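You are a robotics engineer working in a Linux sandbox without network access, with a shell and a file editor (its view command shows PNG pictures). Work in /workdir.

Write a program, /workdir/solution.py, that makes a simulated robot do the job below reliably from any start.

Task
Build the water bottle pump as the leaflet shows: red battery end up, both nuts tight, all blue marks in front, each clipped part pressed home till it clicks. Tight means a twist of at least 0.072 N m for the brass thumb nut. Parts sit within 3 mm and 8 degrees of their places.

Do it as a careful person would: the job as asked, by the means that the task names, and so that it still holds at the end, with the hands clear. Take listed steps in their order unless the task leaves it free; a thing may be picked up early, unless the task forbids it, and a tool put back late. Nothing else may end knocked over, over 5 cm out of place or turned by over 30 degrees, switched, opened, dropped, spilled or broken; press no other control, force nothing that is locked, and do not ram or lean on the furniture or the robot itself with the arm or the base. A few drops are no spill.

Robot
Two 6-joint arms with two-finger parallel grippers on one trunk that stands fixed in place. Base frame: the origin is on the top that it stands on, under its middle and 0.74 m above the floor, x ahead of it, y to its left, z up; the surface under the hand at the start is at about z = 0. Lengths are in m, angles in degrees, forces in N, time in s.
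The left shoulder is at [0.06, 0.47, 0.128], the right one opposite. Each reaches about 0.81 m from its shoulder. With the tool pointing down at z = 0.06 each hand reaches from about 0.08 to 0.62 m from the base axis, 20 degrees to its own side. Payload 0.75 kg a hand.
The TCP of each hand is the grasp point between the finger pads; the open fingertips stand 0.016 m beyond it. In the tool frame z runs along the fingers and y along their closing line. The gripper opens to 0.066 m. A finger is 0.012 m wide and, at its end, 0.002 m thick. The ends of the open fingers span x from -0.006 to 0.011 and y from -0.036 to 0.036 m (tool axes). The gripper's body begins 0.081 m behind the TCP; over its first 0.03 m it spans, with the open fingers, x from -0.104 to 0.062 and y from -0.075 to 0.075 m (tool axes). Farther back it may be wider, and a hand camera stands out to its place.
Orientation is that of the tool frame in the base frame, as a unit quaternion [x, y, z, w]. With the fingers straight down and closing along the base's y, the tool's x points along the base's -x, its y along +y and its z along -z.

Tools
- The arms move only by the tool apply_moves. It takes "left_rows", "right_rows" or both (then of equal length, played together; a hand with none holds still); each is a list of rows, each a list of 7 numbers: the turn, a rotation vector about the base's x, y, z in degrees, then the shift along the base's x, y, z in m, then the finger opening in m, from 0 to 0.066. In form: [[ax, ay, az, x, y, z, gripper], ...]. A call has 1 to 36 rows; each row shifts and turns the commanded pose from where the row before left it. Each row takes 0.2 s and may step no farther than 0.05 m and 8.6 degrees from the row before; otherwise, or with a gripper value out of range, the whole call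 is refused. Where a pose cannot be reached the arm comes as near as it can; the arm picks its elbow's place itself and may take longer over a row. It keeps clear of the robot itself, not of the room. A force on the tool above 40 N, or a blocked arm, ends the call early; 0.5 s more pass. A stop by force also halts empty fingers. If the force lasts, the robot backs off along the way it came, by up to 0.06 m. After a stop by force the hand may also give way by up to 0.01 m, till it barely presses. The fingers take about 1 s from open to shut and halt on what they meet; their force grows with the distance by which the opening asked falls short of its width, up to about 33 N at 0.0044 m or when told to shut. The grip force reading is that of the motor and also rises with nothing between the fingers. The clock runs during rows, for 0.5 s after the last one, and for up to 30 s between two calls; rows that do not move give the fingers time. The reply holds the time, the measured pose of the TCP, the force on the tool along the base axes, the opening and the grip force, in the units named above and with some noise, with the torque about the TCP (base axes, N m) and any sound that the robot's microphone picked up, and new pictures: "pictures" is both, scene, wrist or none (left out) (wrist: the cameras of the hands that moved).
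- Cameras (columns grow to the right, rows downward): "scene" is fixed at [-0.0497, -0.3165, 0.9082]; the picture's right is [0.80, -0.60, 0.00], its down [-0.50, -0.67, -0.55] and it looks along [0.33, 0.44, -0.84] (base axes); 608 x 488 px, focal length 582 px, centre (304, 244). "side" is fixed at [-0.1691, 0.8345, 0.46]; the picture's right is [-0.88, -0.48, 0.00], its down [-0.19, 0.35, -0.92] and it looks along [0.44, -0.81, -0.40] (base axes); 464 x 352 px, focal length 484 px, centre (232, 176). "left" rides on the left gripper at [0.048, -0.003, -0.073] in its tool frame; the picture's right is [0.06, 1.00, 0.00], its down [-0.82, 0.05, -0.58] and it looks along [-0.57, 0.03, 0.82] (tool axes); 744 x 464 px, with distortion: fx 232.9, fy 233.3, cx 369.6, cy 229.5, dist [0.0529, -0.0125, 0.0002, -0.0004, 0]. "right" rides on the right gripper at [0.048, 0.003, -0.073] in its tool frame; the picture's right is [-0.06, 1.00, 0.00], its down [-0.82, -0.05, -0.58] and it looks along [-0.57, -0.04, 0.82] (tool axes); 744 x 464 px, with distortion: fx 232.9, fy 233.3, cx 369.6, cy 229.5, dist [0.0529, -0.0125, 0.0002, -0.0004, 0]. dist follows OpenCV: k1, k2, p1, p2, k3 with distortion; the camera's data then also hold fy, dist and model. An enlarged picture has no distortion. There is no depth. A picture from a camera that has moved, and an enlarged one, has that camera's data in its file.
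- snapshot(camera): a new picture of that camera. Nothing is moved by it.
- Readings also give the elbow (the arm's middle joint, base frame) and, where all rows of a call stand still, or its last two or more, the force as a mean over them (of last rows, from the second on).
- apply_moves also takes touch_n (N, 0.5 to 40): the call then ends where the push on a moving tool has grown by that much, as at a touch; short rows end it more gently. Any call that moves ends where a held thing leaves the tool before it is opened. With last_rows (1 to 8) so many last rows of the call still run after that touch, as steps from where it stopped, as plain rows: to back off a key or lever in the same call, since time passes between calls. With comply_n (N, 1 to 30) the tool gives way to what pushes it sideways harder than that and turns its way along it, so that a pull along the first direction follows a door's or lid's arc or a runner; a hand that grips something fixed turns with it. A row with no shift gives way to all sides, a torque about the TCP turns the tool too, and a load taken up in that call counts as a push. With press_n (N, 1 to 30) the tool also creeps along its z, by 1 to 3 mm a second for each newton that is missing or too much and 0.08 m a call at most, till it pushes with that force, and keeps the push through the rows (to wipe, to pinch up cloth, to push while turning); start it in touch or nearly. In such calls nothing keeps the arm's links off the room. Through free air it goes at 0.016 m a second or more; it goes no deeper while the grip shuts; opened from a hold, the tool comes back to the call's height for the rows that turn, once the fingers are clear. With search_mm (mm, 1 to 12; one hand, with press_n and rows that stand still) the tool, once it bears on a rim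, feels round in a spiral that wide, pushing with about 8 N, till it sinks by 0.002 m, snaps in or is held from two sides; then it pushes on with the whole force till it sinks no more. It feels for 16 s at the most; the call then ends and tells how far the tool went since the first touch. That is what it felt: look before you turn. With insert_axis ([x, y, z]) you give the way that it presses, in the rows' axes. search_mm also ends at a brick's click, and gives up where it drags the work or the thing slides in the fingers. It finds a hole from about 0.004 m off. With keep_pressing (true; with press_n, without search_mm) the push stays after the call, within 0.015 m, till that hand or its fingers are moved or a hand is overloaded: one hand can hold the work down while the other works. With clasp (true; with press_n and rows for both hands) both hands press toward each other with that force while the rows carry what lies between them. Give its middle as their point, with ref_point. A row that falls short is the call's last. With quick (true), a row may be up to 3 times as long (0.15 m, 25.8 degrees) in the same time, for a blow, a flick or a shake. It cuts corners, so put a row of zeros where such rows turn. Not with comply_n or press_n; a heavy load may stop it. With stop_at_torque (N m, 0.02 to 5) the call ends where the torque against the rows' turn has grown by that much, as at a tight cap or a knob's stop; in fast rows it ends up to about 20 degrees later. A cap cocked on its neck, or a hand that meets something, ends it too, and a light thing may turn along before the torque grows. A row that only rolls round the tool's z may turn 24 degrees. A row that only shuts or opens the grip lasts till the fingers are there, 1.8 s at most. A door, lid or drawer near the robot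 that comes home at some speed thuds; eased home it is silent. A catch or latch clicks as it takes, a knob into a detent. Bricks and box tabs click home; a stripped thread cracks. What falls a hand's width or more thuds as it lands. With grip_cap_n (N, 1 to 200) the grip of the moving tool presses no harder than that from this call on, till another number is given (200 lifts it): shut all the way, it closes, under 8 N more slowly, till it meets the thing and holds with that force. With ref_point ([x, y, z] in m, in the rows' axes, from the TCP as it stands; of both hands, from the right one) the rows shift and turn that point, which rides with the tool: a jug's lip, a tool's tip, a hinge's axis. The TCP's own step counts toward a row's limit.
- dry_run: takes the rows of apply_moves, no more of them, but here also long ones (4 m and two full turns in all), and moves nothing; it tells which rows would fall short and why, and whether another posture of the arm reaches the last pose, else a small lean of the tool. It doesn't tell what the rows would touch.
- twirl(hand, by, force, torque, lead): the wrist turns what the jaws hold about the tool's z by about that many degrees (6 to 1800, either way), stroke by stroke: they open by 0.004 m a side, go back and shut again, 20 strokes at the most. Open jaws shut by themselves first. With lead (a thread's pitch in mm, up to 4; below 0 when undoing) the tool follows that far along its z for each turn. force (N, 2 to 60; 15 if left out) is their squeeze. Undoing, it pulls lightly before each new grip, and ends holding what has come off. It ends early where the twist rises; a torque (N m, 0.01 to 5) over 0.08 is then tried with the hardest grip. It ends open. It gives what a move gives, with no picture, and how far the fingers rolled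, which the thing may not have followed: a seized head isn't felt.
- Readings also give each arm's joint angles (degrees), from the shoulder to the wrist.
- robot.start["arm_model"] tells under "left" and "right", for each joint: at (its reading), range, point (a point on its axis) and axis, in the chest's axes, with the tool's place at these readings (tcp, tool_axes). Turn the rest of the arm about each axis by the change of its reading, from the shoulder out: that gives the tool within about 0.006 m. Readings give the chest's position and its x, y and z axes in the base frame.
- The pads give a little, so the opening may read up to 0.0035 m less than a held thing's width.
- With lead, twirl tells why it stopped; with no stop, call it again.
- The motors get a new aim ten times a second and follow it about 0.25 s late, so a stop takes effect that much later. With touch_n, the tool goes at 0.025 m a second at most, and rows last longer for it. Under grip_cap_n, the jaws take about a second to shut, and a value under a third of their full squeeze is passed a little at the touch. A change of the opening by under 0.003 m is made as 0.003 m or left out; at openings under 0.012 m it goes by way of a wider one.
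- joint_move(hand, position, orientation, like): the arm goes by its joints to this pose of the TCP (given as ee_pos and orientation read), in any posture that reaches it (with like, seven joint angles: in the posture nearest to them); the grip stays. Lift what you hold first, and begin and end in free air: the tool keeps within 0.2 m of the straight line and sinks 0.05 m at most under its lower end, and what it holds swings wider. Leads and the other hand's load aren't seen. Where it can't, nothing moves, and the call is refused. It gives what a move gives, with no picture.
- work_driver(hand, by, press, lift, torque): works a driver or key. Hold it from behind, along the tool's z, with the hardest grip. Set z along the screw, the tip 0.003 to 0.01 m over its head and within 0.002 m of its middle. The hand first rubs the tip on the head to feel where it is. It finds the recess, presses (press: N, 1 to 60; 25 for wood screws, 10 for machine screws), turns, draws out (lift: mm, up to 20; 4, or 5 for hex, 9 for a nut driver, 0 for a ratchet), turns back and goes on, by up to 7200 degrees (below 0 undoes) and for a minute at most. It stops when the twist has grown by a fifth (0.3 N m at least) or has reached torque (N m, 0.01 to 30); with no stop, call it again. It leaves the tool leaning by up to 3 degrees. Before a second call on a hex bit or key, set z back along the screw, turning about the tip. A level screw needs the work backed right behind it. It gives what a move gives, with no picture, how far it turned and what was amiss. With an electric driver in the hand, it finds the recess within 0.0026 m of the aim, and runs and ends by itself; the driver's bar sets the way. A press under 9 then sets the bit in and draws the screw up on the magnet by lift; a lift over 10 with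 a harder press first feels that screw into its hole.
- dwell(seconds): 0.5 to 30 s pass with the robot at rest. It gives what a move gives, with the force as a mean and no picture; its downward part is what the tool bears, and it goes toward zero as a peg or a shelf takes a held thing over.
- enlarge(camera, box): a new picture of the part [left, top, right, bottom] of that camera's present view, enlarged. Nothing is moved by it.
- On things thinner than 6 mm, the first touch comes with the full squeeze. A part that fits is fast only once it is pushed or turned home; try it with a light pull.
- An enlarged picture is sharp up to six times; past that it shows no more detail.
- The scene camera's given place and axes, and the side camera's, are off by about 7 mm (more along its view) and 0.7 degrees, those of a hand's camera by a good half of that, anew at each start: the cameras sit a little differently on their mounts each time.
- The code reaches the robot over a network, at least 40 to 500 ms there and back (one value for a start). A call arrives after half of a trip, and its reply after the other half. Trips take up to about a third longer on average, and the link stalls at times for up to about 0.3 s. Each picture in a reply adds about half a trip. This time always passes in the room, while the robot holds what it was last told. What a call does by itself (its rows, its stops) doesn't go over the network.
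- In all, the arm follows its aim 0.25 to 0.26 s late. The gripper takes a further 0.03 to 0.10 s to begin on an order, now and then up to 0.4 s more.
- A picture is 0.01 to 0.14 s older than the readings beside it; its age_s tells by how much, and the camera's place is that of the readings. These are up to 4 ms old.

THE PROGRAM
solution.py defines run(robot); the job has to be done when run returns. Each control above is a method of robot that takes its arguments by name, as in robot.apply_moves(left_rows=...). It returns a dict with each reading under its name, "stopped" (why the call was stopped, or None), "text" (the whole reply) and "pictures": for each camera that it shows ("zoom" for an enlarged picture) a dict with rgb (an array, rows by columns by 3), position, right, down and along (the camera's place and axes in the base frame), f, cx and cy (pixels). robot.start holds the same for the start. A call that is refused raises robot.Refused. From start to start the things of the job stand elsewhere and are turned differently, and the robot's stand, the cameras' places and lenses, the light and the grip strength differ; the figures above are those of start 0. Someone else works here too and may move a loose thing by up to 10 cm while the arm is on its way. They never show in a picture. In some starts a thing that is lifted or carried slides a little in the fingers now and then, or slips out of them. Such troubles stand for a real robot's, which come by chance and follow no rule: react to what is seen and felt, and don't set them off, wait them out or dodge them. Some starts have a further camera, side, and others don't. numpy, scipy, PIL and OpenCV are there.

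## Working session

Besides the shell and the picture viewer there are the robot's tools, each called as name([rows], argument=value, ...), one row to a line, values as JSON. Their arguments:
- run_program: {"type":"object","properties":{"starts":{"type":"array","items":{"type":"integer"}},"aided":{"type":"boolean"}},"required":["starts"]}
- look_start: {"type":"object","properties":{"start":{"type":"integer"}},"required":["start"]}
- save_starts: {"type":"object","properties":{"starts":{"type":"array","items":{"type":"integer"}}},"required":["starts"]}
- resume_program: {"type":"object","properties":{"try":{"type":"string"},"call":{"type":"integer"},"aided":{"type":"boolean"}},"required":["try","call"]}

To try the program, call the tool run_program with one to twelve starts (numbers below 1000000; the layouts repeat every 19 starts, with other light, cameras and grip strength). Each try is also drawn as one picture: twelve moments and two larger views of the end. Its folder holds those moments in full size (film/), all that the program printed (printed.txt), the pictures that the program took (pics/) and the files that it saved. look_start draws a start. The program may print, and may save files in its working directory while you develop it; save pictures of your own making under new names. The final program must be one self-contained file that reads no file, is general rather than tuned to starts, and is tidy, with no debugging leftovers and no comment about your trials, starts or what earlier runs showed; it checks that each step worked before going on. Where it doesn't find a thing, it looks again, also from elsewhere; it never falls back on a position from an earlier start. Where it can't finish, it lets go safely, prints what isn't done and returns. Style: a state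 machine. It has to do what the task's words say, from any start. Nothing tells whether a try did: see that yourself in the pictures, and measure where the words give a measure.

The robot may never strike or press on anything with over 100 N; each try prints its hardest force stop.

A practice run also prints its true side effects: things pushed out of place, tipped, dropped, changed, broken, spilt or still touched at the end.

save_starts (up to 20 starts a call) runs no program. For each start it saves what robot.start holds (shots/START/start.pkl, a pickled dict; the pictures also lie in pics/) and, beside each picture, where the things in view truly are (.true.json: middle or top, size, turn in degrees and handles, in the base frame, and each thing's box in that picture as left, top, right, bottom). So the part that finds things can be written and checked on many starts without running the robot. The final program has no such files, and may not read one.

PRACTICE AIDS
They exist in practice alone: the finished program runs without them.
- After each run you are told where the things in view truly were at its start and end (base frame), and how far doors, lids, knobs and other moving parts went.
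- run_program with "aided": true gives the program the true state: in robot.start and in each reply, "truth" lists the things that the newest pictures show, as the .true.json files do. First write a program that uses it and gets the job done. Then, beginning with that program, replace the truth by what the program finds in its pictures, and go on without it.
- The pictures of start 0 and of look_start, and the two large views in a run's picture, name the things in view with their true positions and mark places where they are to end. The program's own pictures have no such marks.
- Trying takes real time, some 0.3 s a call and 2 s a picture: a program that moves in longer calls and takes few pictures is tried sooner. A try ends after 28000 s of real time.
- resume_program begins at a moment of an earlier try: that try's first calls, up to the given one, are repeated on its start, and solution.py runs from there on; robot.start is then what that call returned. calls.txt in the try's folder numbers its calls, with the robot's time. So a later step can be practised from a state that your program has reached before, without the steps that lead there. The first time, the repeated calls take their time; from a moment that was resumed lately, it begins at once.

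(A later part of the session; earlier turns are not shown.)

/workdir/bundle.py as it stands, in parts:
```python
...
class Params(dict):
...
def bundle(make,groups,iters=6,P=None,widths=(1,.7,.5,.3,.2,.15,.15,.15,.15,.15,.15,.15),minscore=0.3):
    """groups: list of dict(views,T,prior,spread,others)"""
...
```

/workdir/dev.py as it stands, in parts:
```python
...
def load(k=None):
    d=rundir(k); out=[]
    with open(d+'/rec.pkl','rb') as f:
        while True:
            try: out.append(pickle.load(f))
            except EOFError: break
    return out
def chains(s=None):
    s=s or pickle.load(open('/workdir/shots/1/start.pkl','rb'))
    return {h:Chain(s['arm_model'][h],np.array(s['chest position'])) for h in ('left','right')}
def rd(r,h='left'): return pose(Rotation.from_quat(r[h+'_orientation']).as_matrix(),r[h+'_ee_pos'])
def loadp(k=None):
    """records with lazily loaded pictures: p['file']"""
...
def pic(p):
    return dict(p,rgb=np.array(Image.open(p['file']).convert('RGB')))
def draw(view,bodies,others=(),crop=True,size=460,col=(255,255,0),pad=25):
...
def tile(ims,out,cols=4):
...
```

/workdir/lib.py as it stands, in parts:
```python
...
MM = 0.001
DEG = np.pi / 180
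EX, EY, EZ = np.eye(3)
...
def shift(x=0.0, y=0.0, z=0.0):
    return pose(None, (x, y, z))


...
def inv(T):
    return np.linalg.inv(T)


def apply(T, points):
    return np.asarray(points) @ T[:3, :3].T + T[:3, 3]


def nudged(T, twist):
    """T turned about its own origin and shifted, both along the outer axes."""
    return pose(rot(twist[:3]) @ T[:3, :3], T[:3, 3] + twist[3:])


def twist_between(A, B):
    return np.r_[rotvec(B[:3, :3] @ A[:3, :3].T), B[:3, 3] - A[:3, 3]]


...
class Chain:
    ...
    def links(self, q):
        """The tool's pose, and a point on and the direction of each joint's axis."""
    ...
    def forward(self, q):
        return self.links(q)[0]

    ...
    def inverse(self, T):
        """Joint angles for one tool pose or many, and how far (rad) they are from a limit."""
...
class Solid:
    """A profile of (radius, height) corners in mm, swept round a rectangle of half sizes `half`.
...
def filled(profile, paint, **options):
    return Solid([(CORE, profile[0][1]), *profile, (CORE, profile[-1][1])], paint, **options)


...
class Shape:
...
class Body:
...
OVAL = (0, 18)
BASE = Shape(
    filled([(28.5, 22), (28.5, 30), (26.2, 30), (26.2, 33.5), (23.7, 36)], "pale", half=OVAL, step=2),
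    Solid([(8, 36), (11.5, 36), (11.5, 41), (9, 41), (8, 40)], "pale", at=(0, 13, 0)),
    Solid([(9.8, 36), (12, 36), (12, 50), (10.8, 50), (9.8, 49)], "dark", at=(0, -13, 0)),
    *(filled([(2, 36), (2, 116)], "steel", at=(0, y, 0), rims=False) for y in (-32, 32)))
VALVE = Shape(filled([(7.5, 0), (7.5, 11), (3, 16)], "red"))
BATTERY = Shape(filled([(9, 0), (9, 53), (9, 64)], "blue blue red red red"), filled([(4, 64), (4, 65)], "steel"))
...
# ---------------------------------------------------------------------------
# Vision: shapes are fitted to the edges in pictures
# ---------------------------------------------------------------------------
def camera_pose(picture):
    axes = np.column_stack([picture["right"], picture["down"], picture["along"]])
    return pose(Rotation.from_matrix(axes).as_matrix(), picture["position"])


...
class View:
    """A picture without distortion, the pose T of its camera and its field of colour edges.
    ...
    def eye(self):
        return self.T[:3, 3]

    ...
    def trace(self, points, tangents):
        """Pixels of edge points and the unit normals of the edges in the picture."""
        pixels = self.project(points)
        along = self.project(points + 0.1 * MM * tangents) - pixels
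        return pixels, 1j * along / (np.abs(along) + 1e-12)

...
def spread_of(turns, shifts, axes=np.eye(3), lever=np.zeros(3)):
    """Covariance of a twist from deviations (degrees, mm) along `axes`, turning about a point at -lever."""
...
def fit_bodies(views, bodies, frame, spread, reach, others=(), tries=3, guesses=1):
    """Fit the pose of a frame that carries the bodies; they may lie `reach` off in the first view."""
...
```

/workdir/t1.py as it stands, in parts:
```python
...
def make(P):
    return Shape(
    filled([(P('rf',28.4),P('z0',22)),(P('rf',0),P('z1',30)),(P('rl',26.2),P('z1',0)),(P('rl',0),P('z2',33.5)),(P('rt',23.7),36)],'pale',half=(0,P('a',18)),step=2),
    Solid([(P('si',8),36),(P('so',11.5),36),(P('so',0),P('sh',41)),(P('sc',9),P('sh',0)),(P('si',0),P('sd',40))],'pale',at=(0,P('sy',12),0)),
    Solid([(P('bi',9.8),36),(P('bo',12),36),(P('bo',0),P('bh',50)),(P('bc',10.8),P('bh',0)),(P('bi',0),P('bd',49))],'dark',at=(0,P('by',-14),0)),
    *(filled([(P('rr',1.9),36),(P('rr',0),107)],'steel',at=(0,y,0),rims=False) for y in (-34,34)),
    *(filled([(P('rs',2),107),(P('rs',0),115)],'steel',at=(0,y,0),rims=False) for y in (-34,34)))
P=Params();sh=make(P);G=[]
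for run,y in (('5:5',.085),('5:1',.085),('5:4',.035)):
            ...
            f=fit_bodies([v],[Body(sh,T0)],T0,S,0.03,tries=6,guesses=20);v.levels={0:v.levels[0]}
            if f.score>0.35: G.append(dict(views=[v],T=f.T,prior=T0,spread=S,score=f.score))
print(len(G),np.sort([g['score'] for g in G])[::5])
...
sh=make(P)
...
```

View /workdir/v/a.png

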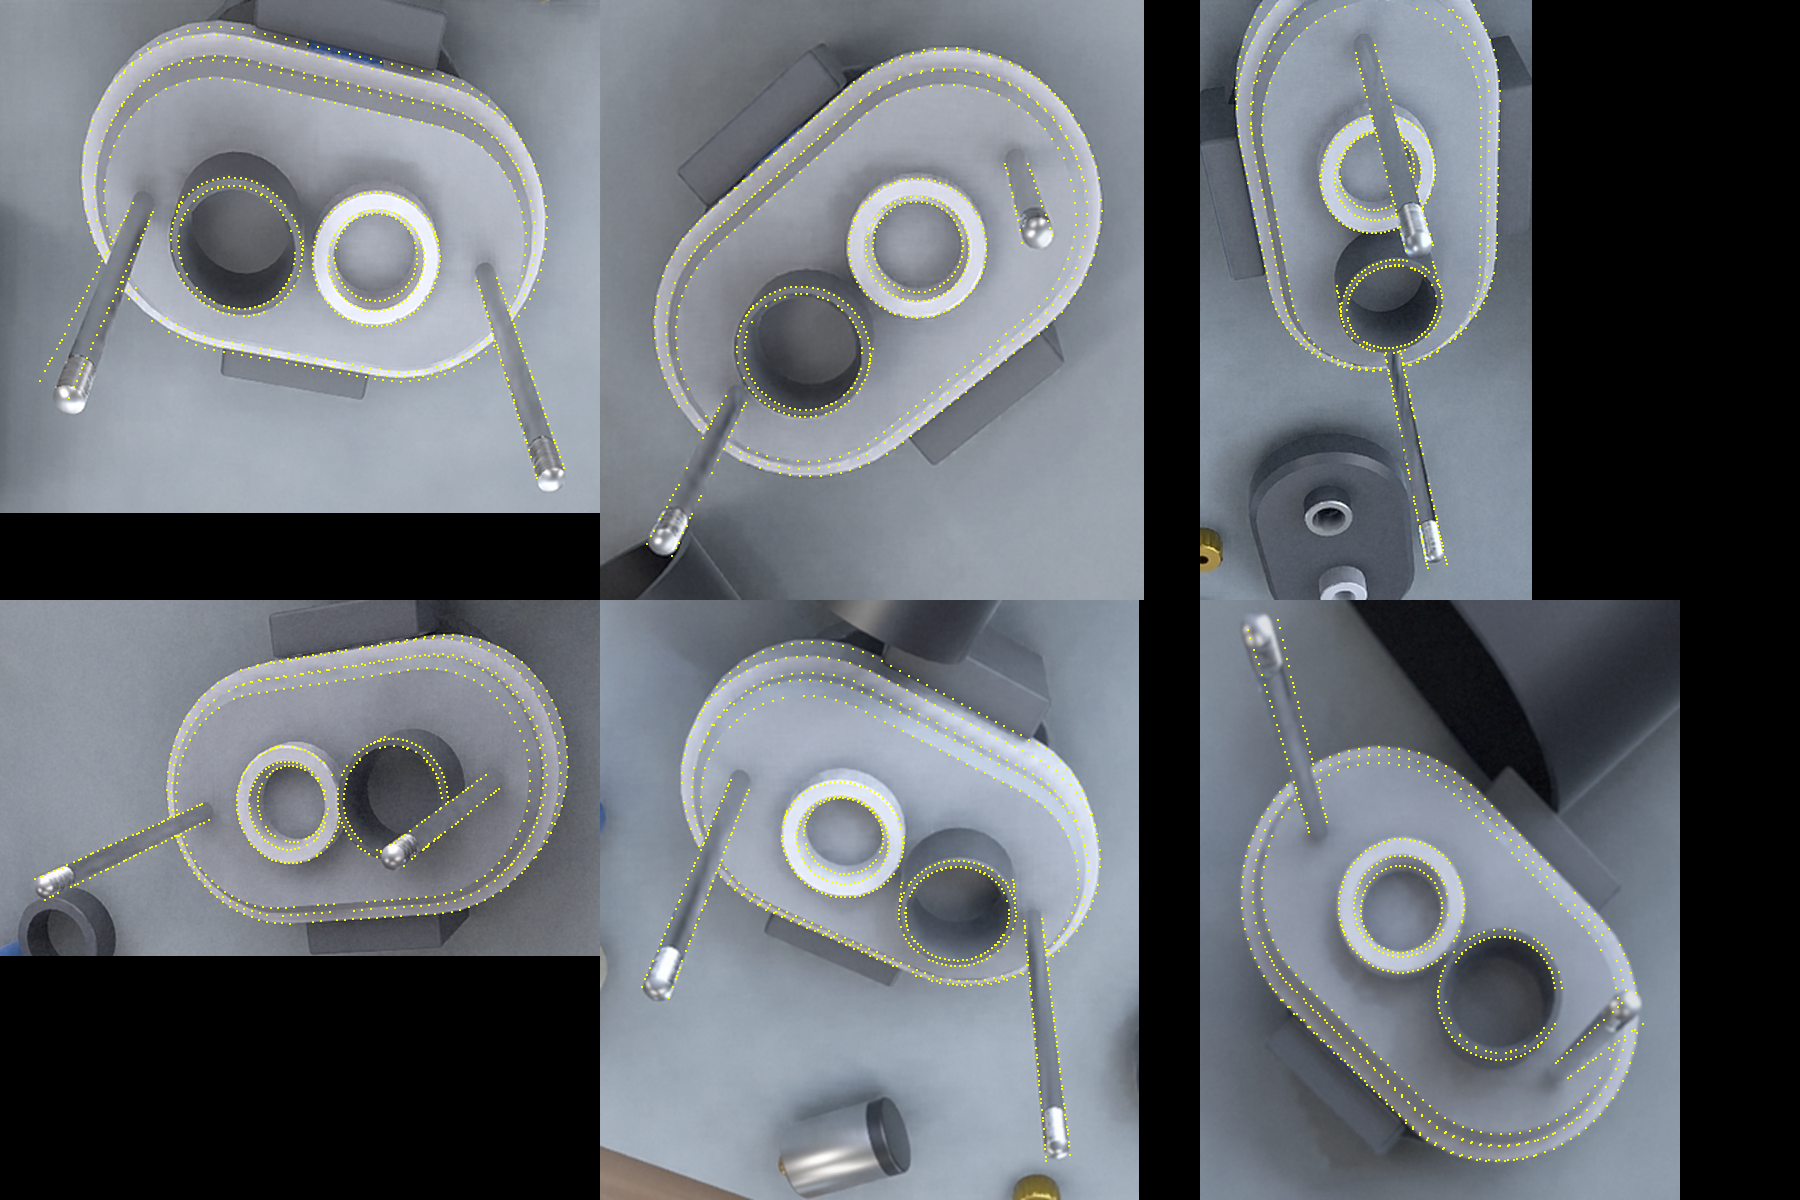

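```bash
cd /workdir; cat >> bundle.py <<'E'
def scan(groups,shape,solid,r0,r1,z0,z1,res=0.1,mag=None,minscore=0.4,n=48):
    r,z=np.meshgrid(np.arange(r0,r1,res),np.arange(z1,z0,-res));acc=np.zeros(r.shape);cnt=0
    for G in groups:
        if G['score']<minscore: continue
        T=G['T']@solid.at
        for v in G['views']:
            for t in (np.arange(n)+np.random.rand())*2*np.pi/n:
                o=np.array([np.cos(t),np.sin(t),0]);hub=np.r_[solid.half*np.sign(o[:2]),0]
                c=np.array([[r0,z1],[r[0,-1],z1],[r[0,-1],z[-1,0]],[r0,z[-1,0]]])
                X=apply(T,hub+np.outer(c[:,0],o)*MM+np.outer(c[:,1],EZ)*MM)
                px,nn=v.trace(X,np.tile(T[:3,:3]@np.cross(EZ,o),(4,1)))
                h,w=r.shape
                M=cv2.getPerspectiveTransform(np.float32([[0,0],[w-1,0],[w-1,h-1],[0,h-1]]),np.float32(np.column_stack([px.real,px.imag])))
                F=cv2.warpPerspective(v.field,M,(w,h),flags=cv2.WARP_INVERSE_MAP|cv2.INTER_LINEAR);d=(nn**2).mean()
                acc+=np.sqrt(np.maximum(F[...,0]*d.real+F[...,1]*d.imag-0.8*np.hypot(F[...,0],F[...,1]),0));cnt+=1
    acc-=cv2.GaussianBlur(acc,(0,0),0.5/res);acc=np.clip(acc/acc.max(),0,1)**0.6
    mag=mag or min(900/r.shape[0],600/r.shape[1])
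    im=cv2.cvtColor(cv2.resize((acc*255).astype(np.uint8),None,fx=mag,fy=mag,interpolation=cv2.INTER_CUBIC),cv2.COLOR_GRAY2RGB)
    X=lambda a:int(((a-r0)/res+.5)*mag);Y=lambda a:int(((z1-a)/res+.5)*mag)
    for a in range(int(np.ceil(r0)),int(r1)+1): cv2.line(im,(X(a),0),(X(a),6),(0,255,0));a%2 or cv2.putText(im,str(a),(X(a)-7,18),0,.4,(0,255,0))
    for a in range(int(np.ceil(z0)),int(z1)+1): cv2.line(im,(0,Y(a)),(6,Y(a)),(0,255,0));a%2 or cv2.putText(im,str(a),(8,Y(a)+4),0,.4,(0,255,0))
    for c in solid.corners[solid.real]/MM: cv2.circle(im,(X(c.real),Y(c.imag)),5,(255,0,0),1)
    pk=(acc==cv2.dilate(acc,np.ones((7,7))))&(acc>0.45)
    print('peaks',[(round(float(a),1),round(float(b),1),round(float(c),2)) for a,b,c in sorted(zip(r[pk],z[pk],acc[pk]),key=lambda x:-x[2])[:8]])
    return im
E
python3 - <<'E'
s=open('/workdir/t1.py').read()
s=s.replace("P=Params();sh=make(P)","P=Params(rf=28.5,z0=21,z1=29.7,rl=25.5,z2=34,rt=23.3,a=18,si=8.1,so=12.3,sh=42,sc=9.3,sd=40,sy=11,bi=9.8,bo=11.9,bh=50,bc=10.6,bd=48.5,by=-15.5);sh=make(P)")
s=s.replace("f.score>0.35","f.score>0.5")
s=s[:s.index("tile(")]+"tile([scan(G,sh,sh.solids[0],20,32,18,39),scan(G,sh,sh.solids[1],5,15,33,45),scan(G,sh,sh.solids[2],6,15,33,53),scan(G,sh,sh.solids[5],-1,5,104,120)],'v/a.png')"
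open('/workdir/t1.py','w').write(s)
E
python3 t1.py
```

```text
74 [0.5  0.58 0.6  0.62 0.63 0.64 0.65 0.66 0.67 0.67 0.68 0.68 0.7  0.7  0.72]
0 score [0.59 0.65 0.69] step 0.888
1 score [0.64 0.68 0.74] step 0.494
2 score [0.65 0.71 0.77] step 0.217
3 score [0.67 0.72 0.77] step 0.215
4 score [0.67 0.73 0.78] step 0.225
5 score [0.67 0.73 0.78] step 0.201
6 score [0.68 0.73 0.78] step 0.175
7 score [0.68 0.74 0.78] step 0.147
rf=28.59 z0=19.47 z1=29.97 rl=25.36 z2=33.36 rt=23.34 a=17.91 si=8.10 so=12.37 sh=41.90 sc=9.35 sd=39.73 sy=11.02 bi=10.69 bo=12.03 bh=50.00 bc=10.67 bd=47.19 by=-15.52 rr=1.95 rs=2.04
peaks [(28.6, 30.0, 1.0), (28.6, 19.5, 0.61), (25.3, 33.4, 0.52), (23.3, 35.9, 0.5), (25.7, 32.2, 0.46)]
peaks [(12.4, 41.8, 1.0), (9.4, 42.0, 0.79), (8.0, 39.6, 0.65)]
peaks [(10.7, 50.0, 1.0), (12.1, 49.9, 0.75), (12.2, 36.1, 0.63)]
peaks [(2.1, 112.1, 1.0), (2.2, 104.1, 0.64)]
```

View /workdir/v/a.png

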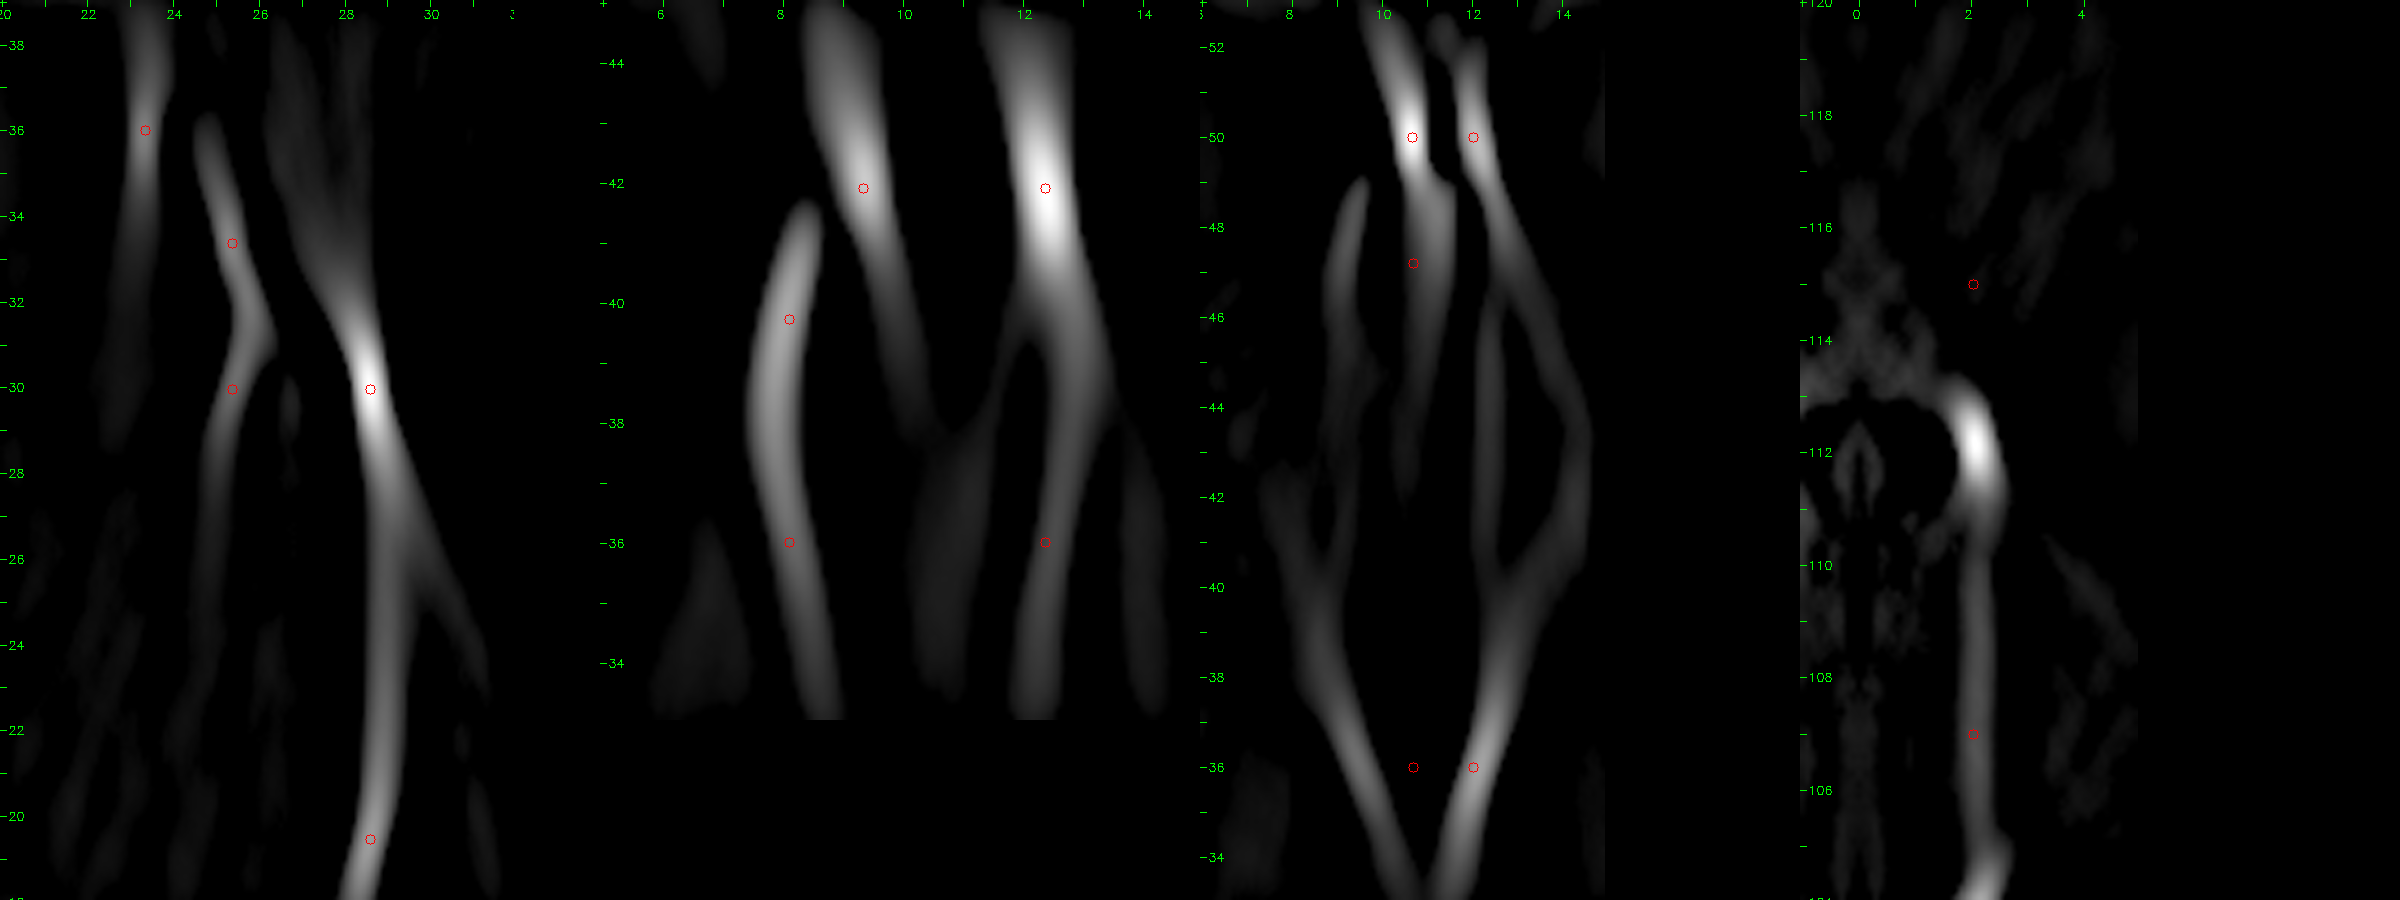

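```bash
cd /workdir; python3 - <<'E'
s=open('src/c_parts.py').read()
i=s.index('BASE = ');j=s.index('VALVE')
s=s[:i]+'''BASE = Shape(
    filled([(28.55, 22.5), (28.55, 33), (25.4, 33), (25.4, 36.3), (23.3, 39)], "pale", half=OVAL, step=2),
    Solid([(8.05, 39), (12.4, 39), (12.4, 44.85), (9.35, 45), (8.05, 42.7)], "pale", at=(0, 11, 0)),
    Solid([(9.4, 39), (12.1, 39), (12.1, 52.9), (10.7, 53), (9.4, 50.7)], "dark", at=(0, -15.5, 0)),
    *(filled([(1.98, 39), (1.98, 115.5)], "steel", at=(0, y, 0), rims=False) for y in (-34, 34)))
'''+s[j:]
open('src/c_parts.py','w').write(s)
E
cat src/*.py > lib.py
cat >> dev.py <<'E'
def undist(p):
    p=pic(p) if p.get('rgb') is None else p
    if 'dist' not in p: return p
    K=np.array([[p['f'],0,p['cx']-.5],[0,p['fy'],p['cy']-.5],[0,0,1]]);K2=K.copy();K2[1,1]=p['f']
    return dict(p,rgb=cv2.undistort(p['rgb'],K,p['dist'],None,K2))
U6=np.array([DEG]*3+[MM]*3)
E
cat > t2.py <<'E'
from bundle import *
out={}
for run,y in (('5:5',.085),('5:1',.085),('5:4',.035)):
    R=loadp(run);T0=shift(.345,y,.009);C=chains(R[0][2]);cmd={h:rd(R[0][2],h) for h in C};prev={}
    for i,(n,kw,r) in enumerate(R[:127]):
        if n=='apply_moves':
            for h in C:
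                if h+'_rows' in kw: prev[h]=cmd[h]
                for row in kw.get(h+'_rows',[]): cmd[h]=nudged(cmd[h],np.array(row[:6])*([DEG]*3+[1]*3))
        if n=='enlarge' and kw['camera'] in('left','right') and len(R[i-1][1].get(kw['camera']+'_rows',[]))>1:
            h=kw['camera']
            p=r['pictures']['zoom'];v=View(pic(p),camera_pose(p));S=spread_of(2.5,8,lever=T0[:3,3]-v.eye)
            f=fit_bodies([v],[Body(BASE,T0)],T0,S,0.035,tries=8,guesses=40)
            out.setdefault((run,h),[]).append(dict(i=i,score=f.score,n=f.count,read=v.T,true=T0@inv(f.T)@v.T,cmd=cmd[h],prev=prev[h],r=R[i-1][2],spread=f.spread,fT=f.T))
for k,l in out.items(): print(k,np.array([d['score'] for d in l]))
pickle.dump(out,open('v/cal.pkl','wb'))
E
python3 t2.py
cat > t3.py <<'E'
from dev import *
from scipy.optimize import least_squares
out=pickle.load(open('v/cal.pkl','rb'));C=chains()
for (run,h),L in out.items():
    c=C[h];L=[d for d in L if d['score']>0.6]
    tw=np.median([twist_between(np.eye(4),inv(rd(d['r'],h))@camera_pose(d['r']['pictures'][h])) for d in L],0);M=nudged(np.eye(4),tw)
    Q=[c.inverse(d['read']@inv(M))[0] for d in L];D=[np.sign(c.inverse(d['cmd'])[0]-c.inverse(d['prev'])[0]) for d in L]
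    def grav(q):
        T,p,a=c.links(q);m=[(0.9,(p[1]+p[2])/2,2),(0.9,(p[2]+p[3])/2,3),(1.0,apply(T,[-0.01,0,-0.11]),6)]
        return sum(np.where(np.arange(6)<k,(np.cross(x-p,-9.81*w*EZ)*a).sum(1),0) for w,x,k in m)
    Gv=[grav(q) for q in Q]
    def res(x,mask,raw=False):
        x=x*mask;r=[]
        for d,q,s,g in zip(L,Q,D,Gv):
            dq=(x[:6]+x[6:12]*g+x[12:18]*s+x[18:24]*np.tanh(g/0.03))*DEG
            T=c.forward(q+dq)@nudged(M,x[24:30]*U6)
            r.append(twist_between(T,d['true'])/U6)
        return np.array(r) if raw else np.r_[(np.array(r)/([.15]*3+[.7]*3)).ravel(),x/np.r_[[3]*6,[3]*6,[1]*12,[.4]*3,[4]*3]]
    print(run,h,len(L),'raw mean',res(np.zeros(30),1,True).mean(0),'sd',res(np.zeros(30),1,True).std(0))
    for name,m in (('off',[1,0,0,0,1]),('+grav',[1,1,0,0,1]),('+dir',[1,1,1,0,1]),('+sgn',[1,1,0,1,1]),('all',[1,1,1,1,1])):
        mask=np.repeat(m,6);x=least_squares(res,np.zeros(30),args=(mask,),loss='soft_l1').x
        print('  ',name,res(x,mask,True).std(0))
    print(x.reshape(5,6))
E
python3 t3.py
```

```text
('5:5', 'left') [0.72 0.71 0.73 0.76 0.8  0.73 0.76 0.48 0.78 0.51 0.55 0.8  0.47 0.76 0.8  0.76 0.73 0.75 0.76 0.72 0.78 0.77 0.78 0.53 0.8  0.6  0.5  0.79 0.77 0.76]
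('5:5', 'right') [0.78 0.37 0.36 0.39 0.74 0.68 0.71 0.68 0.48 0.39 0.74 0.72 0.69 0.74 0.66 0.68 0.37 0.73 0.7  0.72]
('5:1', 'left') [0.78 0.74 0.74 0.73 0.76 0.73 0.81 0.74 0.74 0.68 0.81 0.78 0.74 0.73 0.72 0.73 0.66 0.72 0.73 0.77 0.73 0.72 0.73 0.78 0.72 0.74 0.74 0.73 0.73 0.79]
('5:1', 'right') [0.78 0.79 0.73 0.74 0.78 0.61 0.72 0.72 0.8  0.8  0.71 0.71 0.71 0.71 0.68 0.69 0.72 0.72 0.72 0.74]
('5:4', 'left') [0.64 0.73 0.72 0.77 0.47 0.76 0.71 0.76 0.76 0.74 0.74 0.71 0.72 0.74 0.76 0.59 0.77 0.75 0.71 0.7  0.75 0.71 0.77 0.73 0.73 0.69 0.73 0.73 0.73 0.74]
('5:4', 'right') [0.67 0.67 0.65 0.41 0.67 0.64 0.67 0.69 0.65 0.39 0.66 0.69 0.68 0.69 0.69 0.64 0.43 0.72 0.67 0.63]
5:5 left 24 raw mean [ 3.08 -1.65  0.28  0.14  1.32 -8.49] sd [0.92 1.03 0.77 4.31 3.29 3.28]
   off [0.17 0.21 0.13 1.29 1.6  1.43]
   +grav [0.18 0.19 0.14 1.4  1.79 0.63]
   +dir [0.18 0.21 0.17 1.32 1.54 0.57]
   +sgn [0.18 0.19 0.13 1.38 1.78 0.64]
   all [0.18 0.21 0.16 1.31 1.53 0.57]
[[-0.75  1.46 -1.58  3.47  1.51 -0.8 ]
 [-0.   -0.09  0.22  0.03 -0.25  3.04]
 [-0.07  0.13  0.14 -0.03  0.08 -0.05]
 [-0.    0.15 -0.16 -0.    0.01 -0.21]
 [ 0.05 -0.04 -0.04 -0.61  5.26  3.6 ]]
5:5 right 14 raw mean [-1.81 -4.73  4.99  6.5   8.83 -5.3 ] sd [0.71 0.67 0.41 2.66 6.22 4.17]
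   off [0.11 0.08 0.04 0.43 0.57 0.57]
   +grav [0.11 0.07 0.04 0.44 0.59 0.54]
   +dir [0.12 0.07 0.04 0.32 0.54 0.47]
   +sgn [0.11 0.06 0.03 0.46 0.6  0.53]
   all [0.11 0.07 0.03 0.35 0.56 0.46]
[[ 1.18  0.22 -0.21 -3.1  -0.59 -4.69]
 [ 0.   -0.01  0.02  0.19 -0.19 -0.44]
 [-0.02  0.04  0.11 -0.02  0.04  0.01]
 [-0.    0.02 -0.02 -0.04  0.06  0.02]
 [ 0.28 -0.04 -0.02 -4.64 -5.55  8.91]]
5:1 left 30 raw mean [-2.43  0.8   1.86 -2.81  0.33  3.4 ] sd [0.32 0.34 0.41 3.11 2.8  1.76]
   off [0.08 0.07 0.08 1.02 1.01 0.96]
   +grav [0.07 0.11 0.08 0.99 0.97 0.43]
   +dir [0.07 0.1  0.1  0.89 0.88 0.4 ]
   +sgn [0.07 0.11 0.08 0.99 0.96 0.44]
   all [0.07 0.1  0.1  0.89 0.88 0.4 ]
[[ 0.47 -1.34  2.31 -2.18 -1.44 -1.53]
 [-0.    0.04 -0.34  0.46  0.73 -0.18]
 [ 0.06 -0.02 -0.05  0.02 -0.03  0.01]
 [-0.   -0.14  0.21  0.   -0.01 -0.06]
 [-0.3  -0.14 -0.01 -0.64 -2.37  0.26]]
5:1 right 20 raw mean [ 1.12 -1.24 -0.03 -6.75  4.37 -5.97] sd [0.4  0.49 0.97 2.26 1.39 1.66]
   off [0.39 0.25 0.24 0.9  1.94 1.  ]
   +grav [0.44 0.19 0.24 0.9  2.01 0.64]
   +dir [0.42 0.19 0.25 0.84 1.92 0.74]
   +sgn [0.43 0.18 0.22 0.89 2.14 0.63]
   all [0.41 0.19 0.23 0.82 2.06 0.75]
[[ 1.06 -0.39 -0.1  -0.96 -1.82  1.16]
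 [ 0.    0.06  0.17  0.15 -0.29 -0.38]
 [-0.05 -0.13 -0.21 -0.08 -0.13 -0.05]
 [-0.   -0.04 -0.01  0.05 -0.67 -0.03]
 [-0.11  0.13 -0.01 -0.65  5.11  2.43]]
5:4 left 28 raw mean [-1.74  1.88  2.41  0.48  3.42  0.7 ] sd [0.29 0.57 0.44 2.8  3.09 2.64]
   off [0.1  0.09 0.08 0.73 0.47 0.62]
   +grav [0.1  0.1  0.09 0.7  0.47 0.51]
   +dir [0.1  0.09 0.09 0.67 0.49 0.52]
   +sgn [0.1  0.09 0.09 0.7  0.47 0.52]
   all [0.1  0.09 0.09 0.67 0.49 0.52]
[[ 0.78 -0.48  1.9  -2.37 -0.81 -2.13]
 [-0.   -0.01 -0.25 -0.05 -0.25  0.19]
 [ 0.02  0.03  0.04  0.   -0.01  0.01]
 [ 0.   -0.05  0.18  0.03  0.01 -0.09]
 [-0.37  0.11 -0.03  3.47  0.31 -1.99]]
5:4 right 17 raw mean [ 0.56  1.93 -2.18  0.58 -4.82  1.21] sd [0.19 0.43 0.23 1.76 1.48 1.72]
   off [0.06 0.12 0.04 0.7  0.32 0.37]
   +grav [0.06 0.09 0.05 0.69 0.32 0.39]
   +dir [0.06 0.08 0.04 0.75 0.32 0.32]
   +sgn [0.05 0.08 0.05 0.74 0.34 0.39]
   all [0.06 0.07 0.04 0.77 0.34 0.32]
[[-0.73 -0.07  1.17  1.5   0.29  1.76]
 [ 0.   -0.01 -0.17 -0.09  0.13 -0.58]
 [ 0.01 -0.01  0.03  0.01 -0.01  0.  ]
 [ 0.   -0.01  0.12 -0.04 -0.06  0.  ]
 [ 0.07 -0.12  0.03  1.45 -0.06 -4.34]]
```

```bash
cd /workdir; cat > t3.py <<'E'
from dev import *
import copy
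from scipy.optimize import least_squares
out=pickle.load(open('v/cal.pkl','rb'));C=chains()
for (run,h),L in out.items():
    c=C[h];L=[d for d in L if d['score']>0.63];T0=shift(.345,.035 if run=='5:4' else .085,.009)
    tw=np.median([twist_between(np.eye(4),inv(rd(d['r'],h))@camera_pose(d['r']['pictures'][h])) for d in L],0);M=nudged(np.eye(4),tw)
    Q=[c.inverse(d['read']@inv(M))[0] for d in L];D=[np.sign(c.inverse(d['cmd'])[0]-c.inverse(d['prev'])[0]) for d in L]
    def grav(q):
        T,p,a=c.links(q);m=[(0.9,(p[1]+p[2])/2,2),(0.9,(p[2]+p[3])/2,3),(1.0,apply(T,[-0.01,0,-0.11]),6)]
        return sum(np.where(np.arange(6)<k,(np.cross(x-p,-9.81*w*EZ)*a).sum(1),0) for w,x,k in m)
    Gv=[grav(q) for q in Q]
    def res(x,mask,raw=False):
        x=x*mask;r=[];c2=copy.copy(c);c2.upper+=x[36]*MM;c2.fore+=x[37]*MM
        for d,q,s,g in zip(L,Q,D,Gv):
            dq=(x[:6]+x[6:12]*g+x[12:18]*s+x[18:24]*q)*DEG
            T=nudged(T0,x[30:36]*U6)@inv(T0)@c2.forward(q+dq)@nudged(M,x[24:30]*U6)
            Bc=inv(d['true'])@T0;Bc[2,3]*=1+x[38]*0.003
            r.append(twist_between(T@Bc@shift(z=.05),T0@shift(z=.05))/U6)
        return np.array(r) if raw else np.r_[(np.array(r)/([.1]*3+[.2]*3)).ravel(),x/np.r_[[3]*6,[1]*6,[1]*12,[.4]*3,[4]*3,[.3]*3,[2]*9]]
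    print(run,h,len(L))
    for name,m in (('off',[1,0,0,0,1,0,0]),('+grav',[1,1,0,0,1,0,0]),('+base',[1,1,0,0,1,1,0]),('+len',[1,1,0,0,1,0,1]),('+gain',[1,1,0,1,1,0,0]),('all',[1]*7),('+dir',[1,1,1,0,1,0,0])):
        mask=np.repeat(m,6);x=least_squares(res,np.zeros(42),args=(mask,),loss='soft_l1').x
        print('  ',name,res(x,mask,True).std(0),end='')
    print('\n',x[:18],x[24:30])
E
python3 t3.py
```

```text
5:5 left 23
   off [0.23 0.34 0.13 0.89 0.91 1.35]   +grav [0.3  0.23 0.15 0.63 0.65 0.37]   +base [0.06 0.11 0.09 0.24 0.19 0.26]   +len [0.12 0.12 0.12 0.33 0.31 0.25]   +gain [0.21 0.16 0.19 0.46 0.59 0.27]   all [0.06 0.1  0.09 0.21 0.16 0.24]   +dir [0.29 0.22 0.16 0.54 0.58 0.38]
 [-0.76  1.42 -0.31  3.45  1.22 -0.79 -0.   -0.1  -0.07 -0.44  0.31 -0.23 -0.04  0.01  0.04 -0.02 -0.01 -0.05] [-0.26 -0.12 -0.04 -0.03  4.72  5.12]
5:5 right 14
   off [0.12 0.09 0.09 0.18 0.31 0.3 ]   +grav [0.12 0.09 0.07 0.19 0.32 0.19]   +base [0.1  0.04 0.06 0.11 0.18 0.14]   +len [0.12 0.08 0.08 0.19 0.24 0.15]   +gain [0.12 0.1  0.03 0.16 0.21 0.14]   all [0.1  0.03 0.02 0.08 0.12 0.14]   +dir [0.13 0.08 0.05 0.18 0.23 0.19]
 [ 1.21  0.19 -0.15 -3.17 -0.67 -4.65  0.   -0.01  0.02  0.09  0.09  0.01 -0.02  0.    0.02 -0.02 -0.02  0.  ] [ 0.25 -0.01 -0.02 -4.9  -5.63  9.07]
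5:1 left 30
   off [0.1  0.08 0.08 0.8  0.94 0.98]   +grav [0.13 0.16 0.08 0.27 0.52 0.45]   +base [0.07 0.06 0.05 0.17 0.19 0.18]   +len [0.08 0.06 0.06 0.21 0.32 0.24]   +gain [0.11 0.09 0.11 0.29 0.34 0.23]   all [0.07 0.05 0.05 0.16 0.17 0.17]   +dir [0.12 0.14 0.09 0.29 0.5  0.36]
 [ 0.37 -1.66  2.23 -2.09 -1.48 -1.61  0.    0.08 -0.27  0.77  0.41 -0.46  0.03 -0.02 -0.03  0.02 -0.01  0.02] [-0.26 -0.16 -0.01 -0.59 -2.31 -0.77]
5:1 right 19
   off [0.35 0.21 0.16 0.56 0.51 0.37]   +grav [0.34 0.19 0.15 0.43 0.49 0.23]   +base [0.07 0.05 0.05 0.22 0.2  0.15]   +len [0.3  0.21 0.11 0.37 0.34 0.22]   +gain [0.37 0.18 0.19 0.29 0.43 0.2 ]   all [0.07 0.04 0.03 0.21 0.18 0.12]   +dir [0.35 0.19 0.15 0.35 0.43 0.24]
 [ 0.79  0.21  1.24 -0.47 -2.24  0.89  0.    0.02 -0.21 -0.05 -0.31  0.5  -0.03 -0.03 -0.05 -0.02 -0.   -0.02] [-0.1   0.36 -0.01 -0.98  4.96  0.46]
5:4 left 28
   off [0.1  0.07 0.06 0.37 0.19 0.42]   +grav [0.1  0.12 0.07 0.16 0.16 0.39]   +base [0.08 0.07 0.07 0.11 0.12 0.16]   +len [0.09 0.1  0.06 0.17 0.14 0.32]   +gain [0.1  0.09 0.08 0.15 0.2  0.35]   all [0.08 0.07 0.06 0.1  0.12 0.14]   +dir [0.11 0.12 0.07 0.16 0.17 0.4 ]
 [ 0.87 -0.77  1.22 -2.48 -0.74 -2.05  0.    0.03 -0.08  0.42  0.05  0.2   0.    0.    0.02  0.    0.01 -0.  ] [-0.37  0.08 -0.03  3.49  0.27 -1.99]
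5:4 right 17
   off [0.05 0.12 0.05 0.2  0.24 0.19]   +grav [0.05 0.12 0.05 0.16 0.25 0.21]   +base [0.07 0.07 0.03 0.08 0.17 0.2 ]   +len [0.04 0.12 0.05 0.09 0.28 0.19]   +gain [0.05 0.11 0.06 0.13 0.26 0.2 ]   all [0.04 0.07 0.04 0.07 0.13 0.09]   +dir [0.05 0.11 0.06 0.18 0.22 0.17]
 [-0.75 -0.15  0.78  1.5   0.26  1.76  0.    0.   -0.06 -0.09  0.06  0.14 -0.   -0.    0.02 -0.01  0.01 -0.01] [ 0.08 -0.11  0.03  1.52  0.03 -4.42]
```

```bash
cd /workdir
sed -i "s/for name,m in (.*/for name,m in (('+base',[1,1,0,0,1,1,0]),):/; s/print('\\\\n',x\[:18\],x\[24:30\])/print('\\\\n',x[:12],x[24:36])/" t3.py; python3 t3.py
cat > t4.py <<'E'
from dev import *
out=pickle.load(open('v/cal.pkl','rb'));C=chains()
for (run,h),L in out.items():
    c=C[h];L=L[1:]
    tw=np.median([twist_between(np.eye(4),inv(rd(d['r'],h))@camera_pose(d['r']['pictures'][h])) for d in L],0);M=nudged(np.eye(4),tw)
    Q=np.array([c.inverse(d['read']@inv(M))[0] for d in L]);QC=np.array([c.inverse(d['cmd'])[0] for d in L]);D=QC-np.array([c.inverse(d['prev'])[0] for d in L])
    Q1=np.array([c.inverse(rd(d['r'],h))[0] for d in L])
    def grav(q):
        T,p,a=c.links(q);m=[(0.9,(p[1]+p[2])/2,2),(0.9,(p[2]+p[3])/2,3),(1.0,apply(T,[-0.01,0,-0.11]),6)]
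        return sum(np.where(np.arange(6)<k,(np.cross(x-p,-9.81*w*EZ)*a).sum(1),0) for w,x,k in m)
    Gv=np.array([grav(q) for q in Q]);E=(Q-QC)/DEG
    print(run,h,'settle',np.abs(Q-Q1).mean(0)/DEG,'g',Gv.mean(0)[1:3],end=' ')
    for j in range(6):
        k=np.abs(D[:,j])>0.04;A=np.column_stack([Gv[k,j],np.sign(D[k,j])]);x=np.linalg.lstsq(A,E[k,j],rcond=1e-6)[0]
        print(x,round((A@x-E[k,j]).std(),2),end=' ')
    print()
E
python3 t4.py
```

```text
5:5 left 23
   +base [0.06 0.11 0.09 0.24 0.19 0.26]
 [-0.93  0.05  0.35  3.36  1.38 -1.06 -0.   -0.01 -0.03  0.17  0.27 -0.34] [ 0.1  -0.11 -0.05 -0.47  6.27  5.03  0.17  0.02 -0.11  4.46 -2.91 -0.63]
5:5 right 14
   +base [0.1  0.04 0.06 0.11 0.18 0.14]
 [ 1.16 -0.33  0.42 -3.23 -0.68 -4.94 -0.    0.01 -0.03  0.02  0.01 -0.29] [ 0.24 -0.01 -0.02 -4.76 -5.58  7.93 -0.    0.22 -0.22 -0.17  1.87 -2.74]
5:1 left 30
   +base [0.07 0.06 0.05 0.17 0.19 0.18]
 [ 0.39 -0.08 -0.13 -1.99 -1.3  -1.5  -0.    0.    0.    0.05  0.07 -0.1 ] [-0.29 -0.12 -0.01 -0.44 -2.33 -2.16 -0.14  0.13  0.09 -3.71  3.03 -0.1 ]
5:1 right 19
   +base [0.07 0.05 0.05 0.22 0.2  0.15]
 [ 0.46  0.38  0.33 -0.44 -2.36  0.36 -0.   -0.   -0.08 -0.08 -0.18 -0.21] [-0.33 -0.08 -0.01  0.99  3.49  3.33 -0.16 -0.34 -0.39 -4.28 -1.84 -1.39]
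5:4 left 28
   +base [0.08 0.07 0.07 0.11 0.12 0.16]
 [ 0.94  0.01  0.31 -2.63 -0.69 -2.08 -0.    0.01  0.05  0.1  -0.02 -0.34] [-0.38  0.08 -0.03  3.63  0.26 -2.95 -0.14 -0.41 -0.06 -0.1   0.78  2.1 ]
5:4 right 17
   +base [0.07 0.07 0.03 0.08 0.17 0.2 ]
 [-0.69  0.02  0.3   1.54  0.3   2.1  -0.   -0.    0.03 -0.   -0.02  0.18] [ 0.01 -0.11  0.03  1.56 -0.1  -4.46 -0.01 -0.19  0.29  0.91 -0.46  0.81]
5:5 left settle [0.02 0.05 0.09 0.04 0.09 0.06] g [7.37 4.21] [ 0.   -0.25] 0.25 [ 0.13 -0.56] 0.67 [-0.11 -0.31] 1.03 [-1.41 -0.67] 0.7 [ 0.12 -0.15] 0.82 [19.94 -0.33] 0.75 
5:5 right settle [0.02 0.06 0.1  0.09 0.12 0.09] g [7.55 4.58] [ 0.   -0.31] 0.32 [ 0.12 -0.72] 1.01 [-0.24 -0.74] 1.66 [-0.92 -0.47] 1.27 [ 5.32 -0.5 ] 1.64 [34.52 -0.61] 0.95 
5:1 left settle [0.02 0.05 0.09 0.04 0.09 0.04] g [7.68 4.24] [ 0.  -0.2] 0.4 [ 0.14 -0.59] 0.99 [-0.19 -0.2 ] 1.82 [-1.57 -0.46] 0.79 [-0.86 -0.06] 1.36 [-1.07 -0.44] 0.54 
5:1 right settle [0.02 0.06 0.12 0.03 0.12 0.06] g [8.48 4.41] [ 0.   -0.15] 0.39 [ 0.29 -0.23] 0.94 [-0.86  0.81] 1.54 [ 1.07 -0.22] 0.98 [17.53  0.79] 2.13 [15.38 -0.19] 1.76 
5:4 left settle [0.02 0.06 0.12 0.08 0.11 0.06] g [7.88 4.26] [ 0.   -0.07] 0.49 [ 0.21 -0.49] 1.3 [-0.52  0.3 ] 2.45 [1.39 0.16] 1.37 [7.4  0.74] 2.13 [26.9   0.02] 1.17 
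5:4 right settle [0.02 0.06 0.13 0.05 0.1  0.08] g [7.84 4.39] [ 0.   -0.26] 0.32 [ 0.15 -0.16] 1.02 [-0.38  0.32] 2.04 [1.38 0.  ] 0.87 [6.2  0.47] 2.0 [27.34 -0.23] 0.9 
```

```bash
cd /workdir; cat > t4.py <<'E'
from dev import *
from scipy.optimize import least_squares
out=pickle.load(open('v/cal.pkl','rb'));C=chains()
for (run,h),L in out.items():
    c=C[h];L=L[1:]
    tw=np.median([twist_between(np.eye(4),inv(rd(d['r'],h))@camera_pose(d['r']['pictures'][h])) for d in L],0);M=nudged(np.eye(4),tw)
    print(run,h)
    if run=='5:4':
        for d in L[:14]: print(twist_between(d['cmd'],d['read']@inv(M))/U6,(twist_between(d['prev'],d['cmd'])/U6).round(),set(d['r'])-set(L[0]['r']) or '')
E
python3 t4.py
```

```text
5:5 left
5:5 right
5:1 left
5:1 right
5:4 left
[ 1.76 -0.58  0.19 -1.06  0.75 -1.84] [ 14. -13. -18. -62. -42. -18.] 
[ 2.21 -0.09  0.62 -1.19 -2.49 -5.5 ] [-37.   2.  -2. -35. 102.  70.] 
[ 0.49 -0.07  0.54  0.31  2.09 -1.58] [ 37. -14. -56.  74. -58. -83.] 
[ 1.9   0.36  0.08 -1.18 -1.68 -2.68] [-46.  26.  66. -24.  91.  65.] 
[ 1.59 -0.69 -0.02 -0.86  2.4  -0.16] [ 45.  -3. -12.  15. -89. -43.] 
[ 2.49 -0.05  0.16  1.01 -1.7  -7.38] [-11. -18.  13. -63. -17. -14.] 
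[ 1.56 -0.73  0.08 -0.01  2.14 -1.23] [ 16.  17. -25.  54.  21.  26.] 
[ 0.44 -0.14  0.25 -1.04  0.58 -0.91] [ -6.   3. -55.  13. -14.   8.] 
[ 0.68  1.77  0.27  2.71  0.19 -7.4 ] [-10. -23. -60. -21.  21. -27.] 
[ 1.4   1.16 -0.37 -0.78 -0.27  0.1 ] [  28.  -59.  -42. -175.   53.    6.] 
[ 0.13  1.05  0.23 -2.04  2.99 -2.57] [-14.  67.  43. 206. -65.   1.] 
[ 0.75  1.99  0.22 -0.66  0.22 -0.13] [ 12. -18. -39. -47.  16.  80.] 
[ 0.79  1.22 -0.26  2.34 -1.32 -4.3 ] [-14.   1.  29. -40.  36. -19.] 
[ 0.6   1.64 -0.06  0.75 -2.82 -3.67] [ -1.   2. -16.  11.  12.  -7.] 
5:4 right
[ 0.26  0.24 -0.5   1.55 -0.7  -1.2 ] [-29. -23.  79. -74. -12.  86.] 
[-0.35  0.58 -0.15  1.13  1.22 -6.23] [ 18.  -1.  13.  58.   0. -80.] 
[-0.59  2.01  0.   -0.22 -2.9  -1.18] [-20. -29.  57. -18.  11.  19.] 
[-0.71  1.84 -0.51 -0.56  0.42  5.25] [-30. -28.  40. -41.   3. -15.] 
[-0.99  1.54  1.25 -0.69  1.55 -3.47] [ 39.  25. -37.  18. -39.  -1.] 
[ 0.3   0.54  0.39 -1.91  0.16 -0.04] [  2.  35. -43.  67.  -3.  80.] 
[ 0.13  1.88 -0.13  0.23  0.18 -3.79] [  21.   10.   20.   30. -118.  -91.] 
[-0.23  1.99  0.7   1.25 -2.12 -1.23] [  8. -41.  13. -63.  67. -27.] 
[-2.06  2.02  0.51 -1.66 -4.27 -1.52] [-13. -44.  49.   8.  50.  12.] 
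[-2.06  2.03 -0.27 -0.09 -1.67 -0.25] [-36. -30. -11. -80.  45.  94.] 
[-1.97  1.3  -0.08 -0.04 -0.9  -0.35] [  5.   8.  -6. -20.  13.   1.] 
[-0.78  1.43  0.64 -1.59  2.29 -7.08] [ 37.  22. -71.  68. -10. -58.] 
[-0.07  0.47  0.59  0.86 -2.03 -1.05] [ -0.   2. -42.   2.  46. -43.] 
[-1.36  1.96 -0.13  1.77  2.8  -3.21] [-21. -20.  71. -50. -87.  63.] 
```

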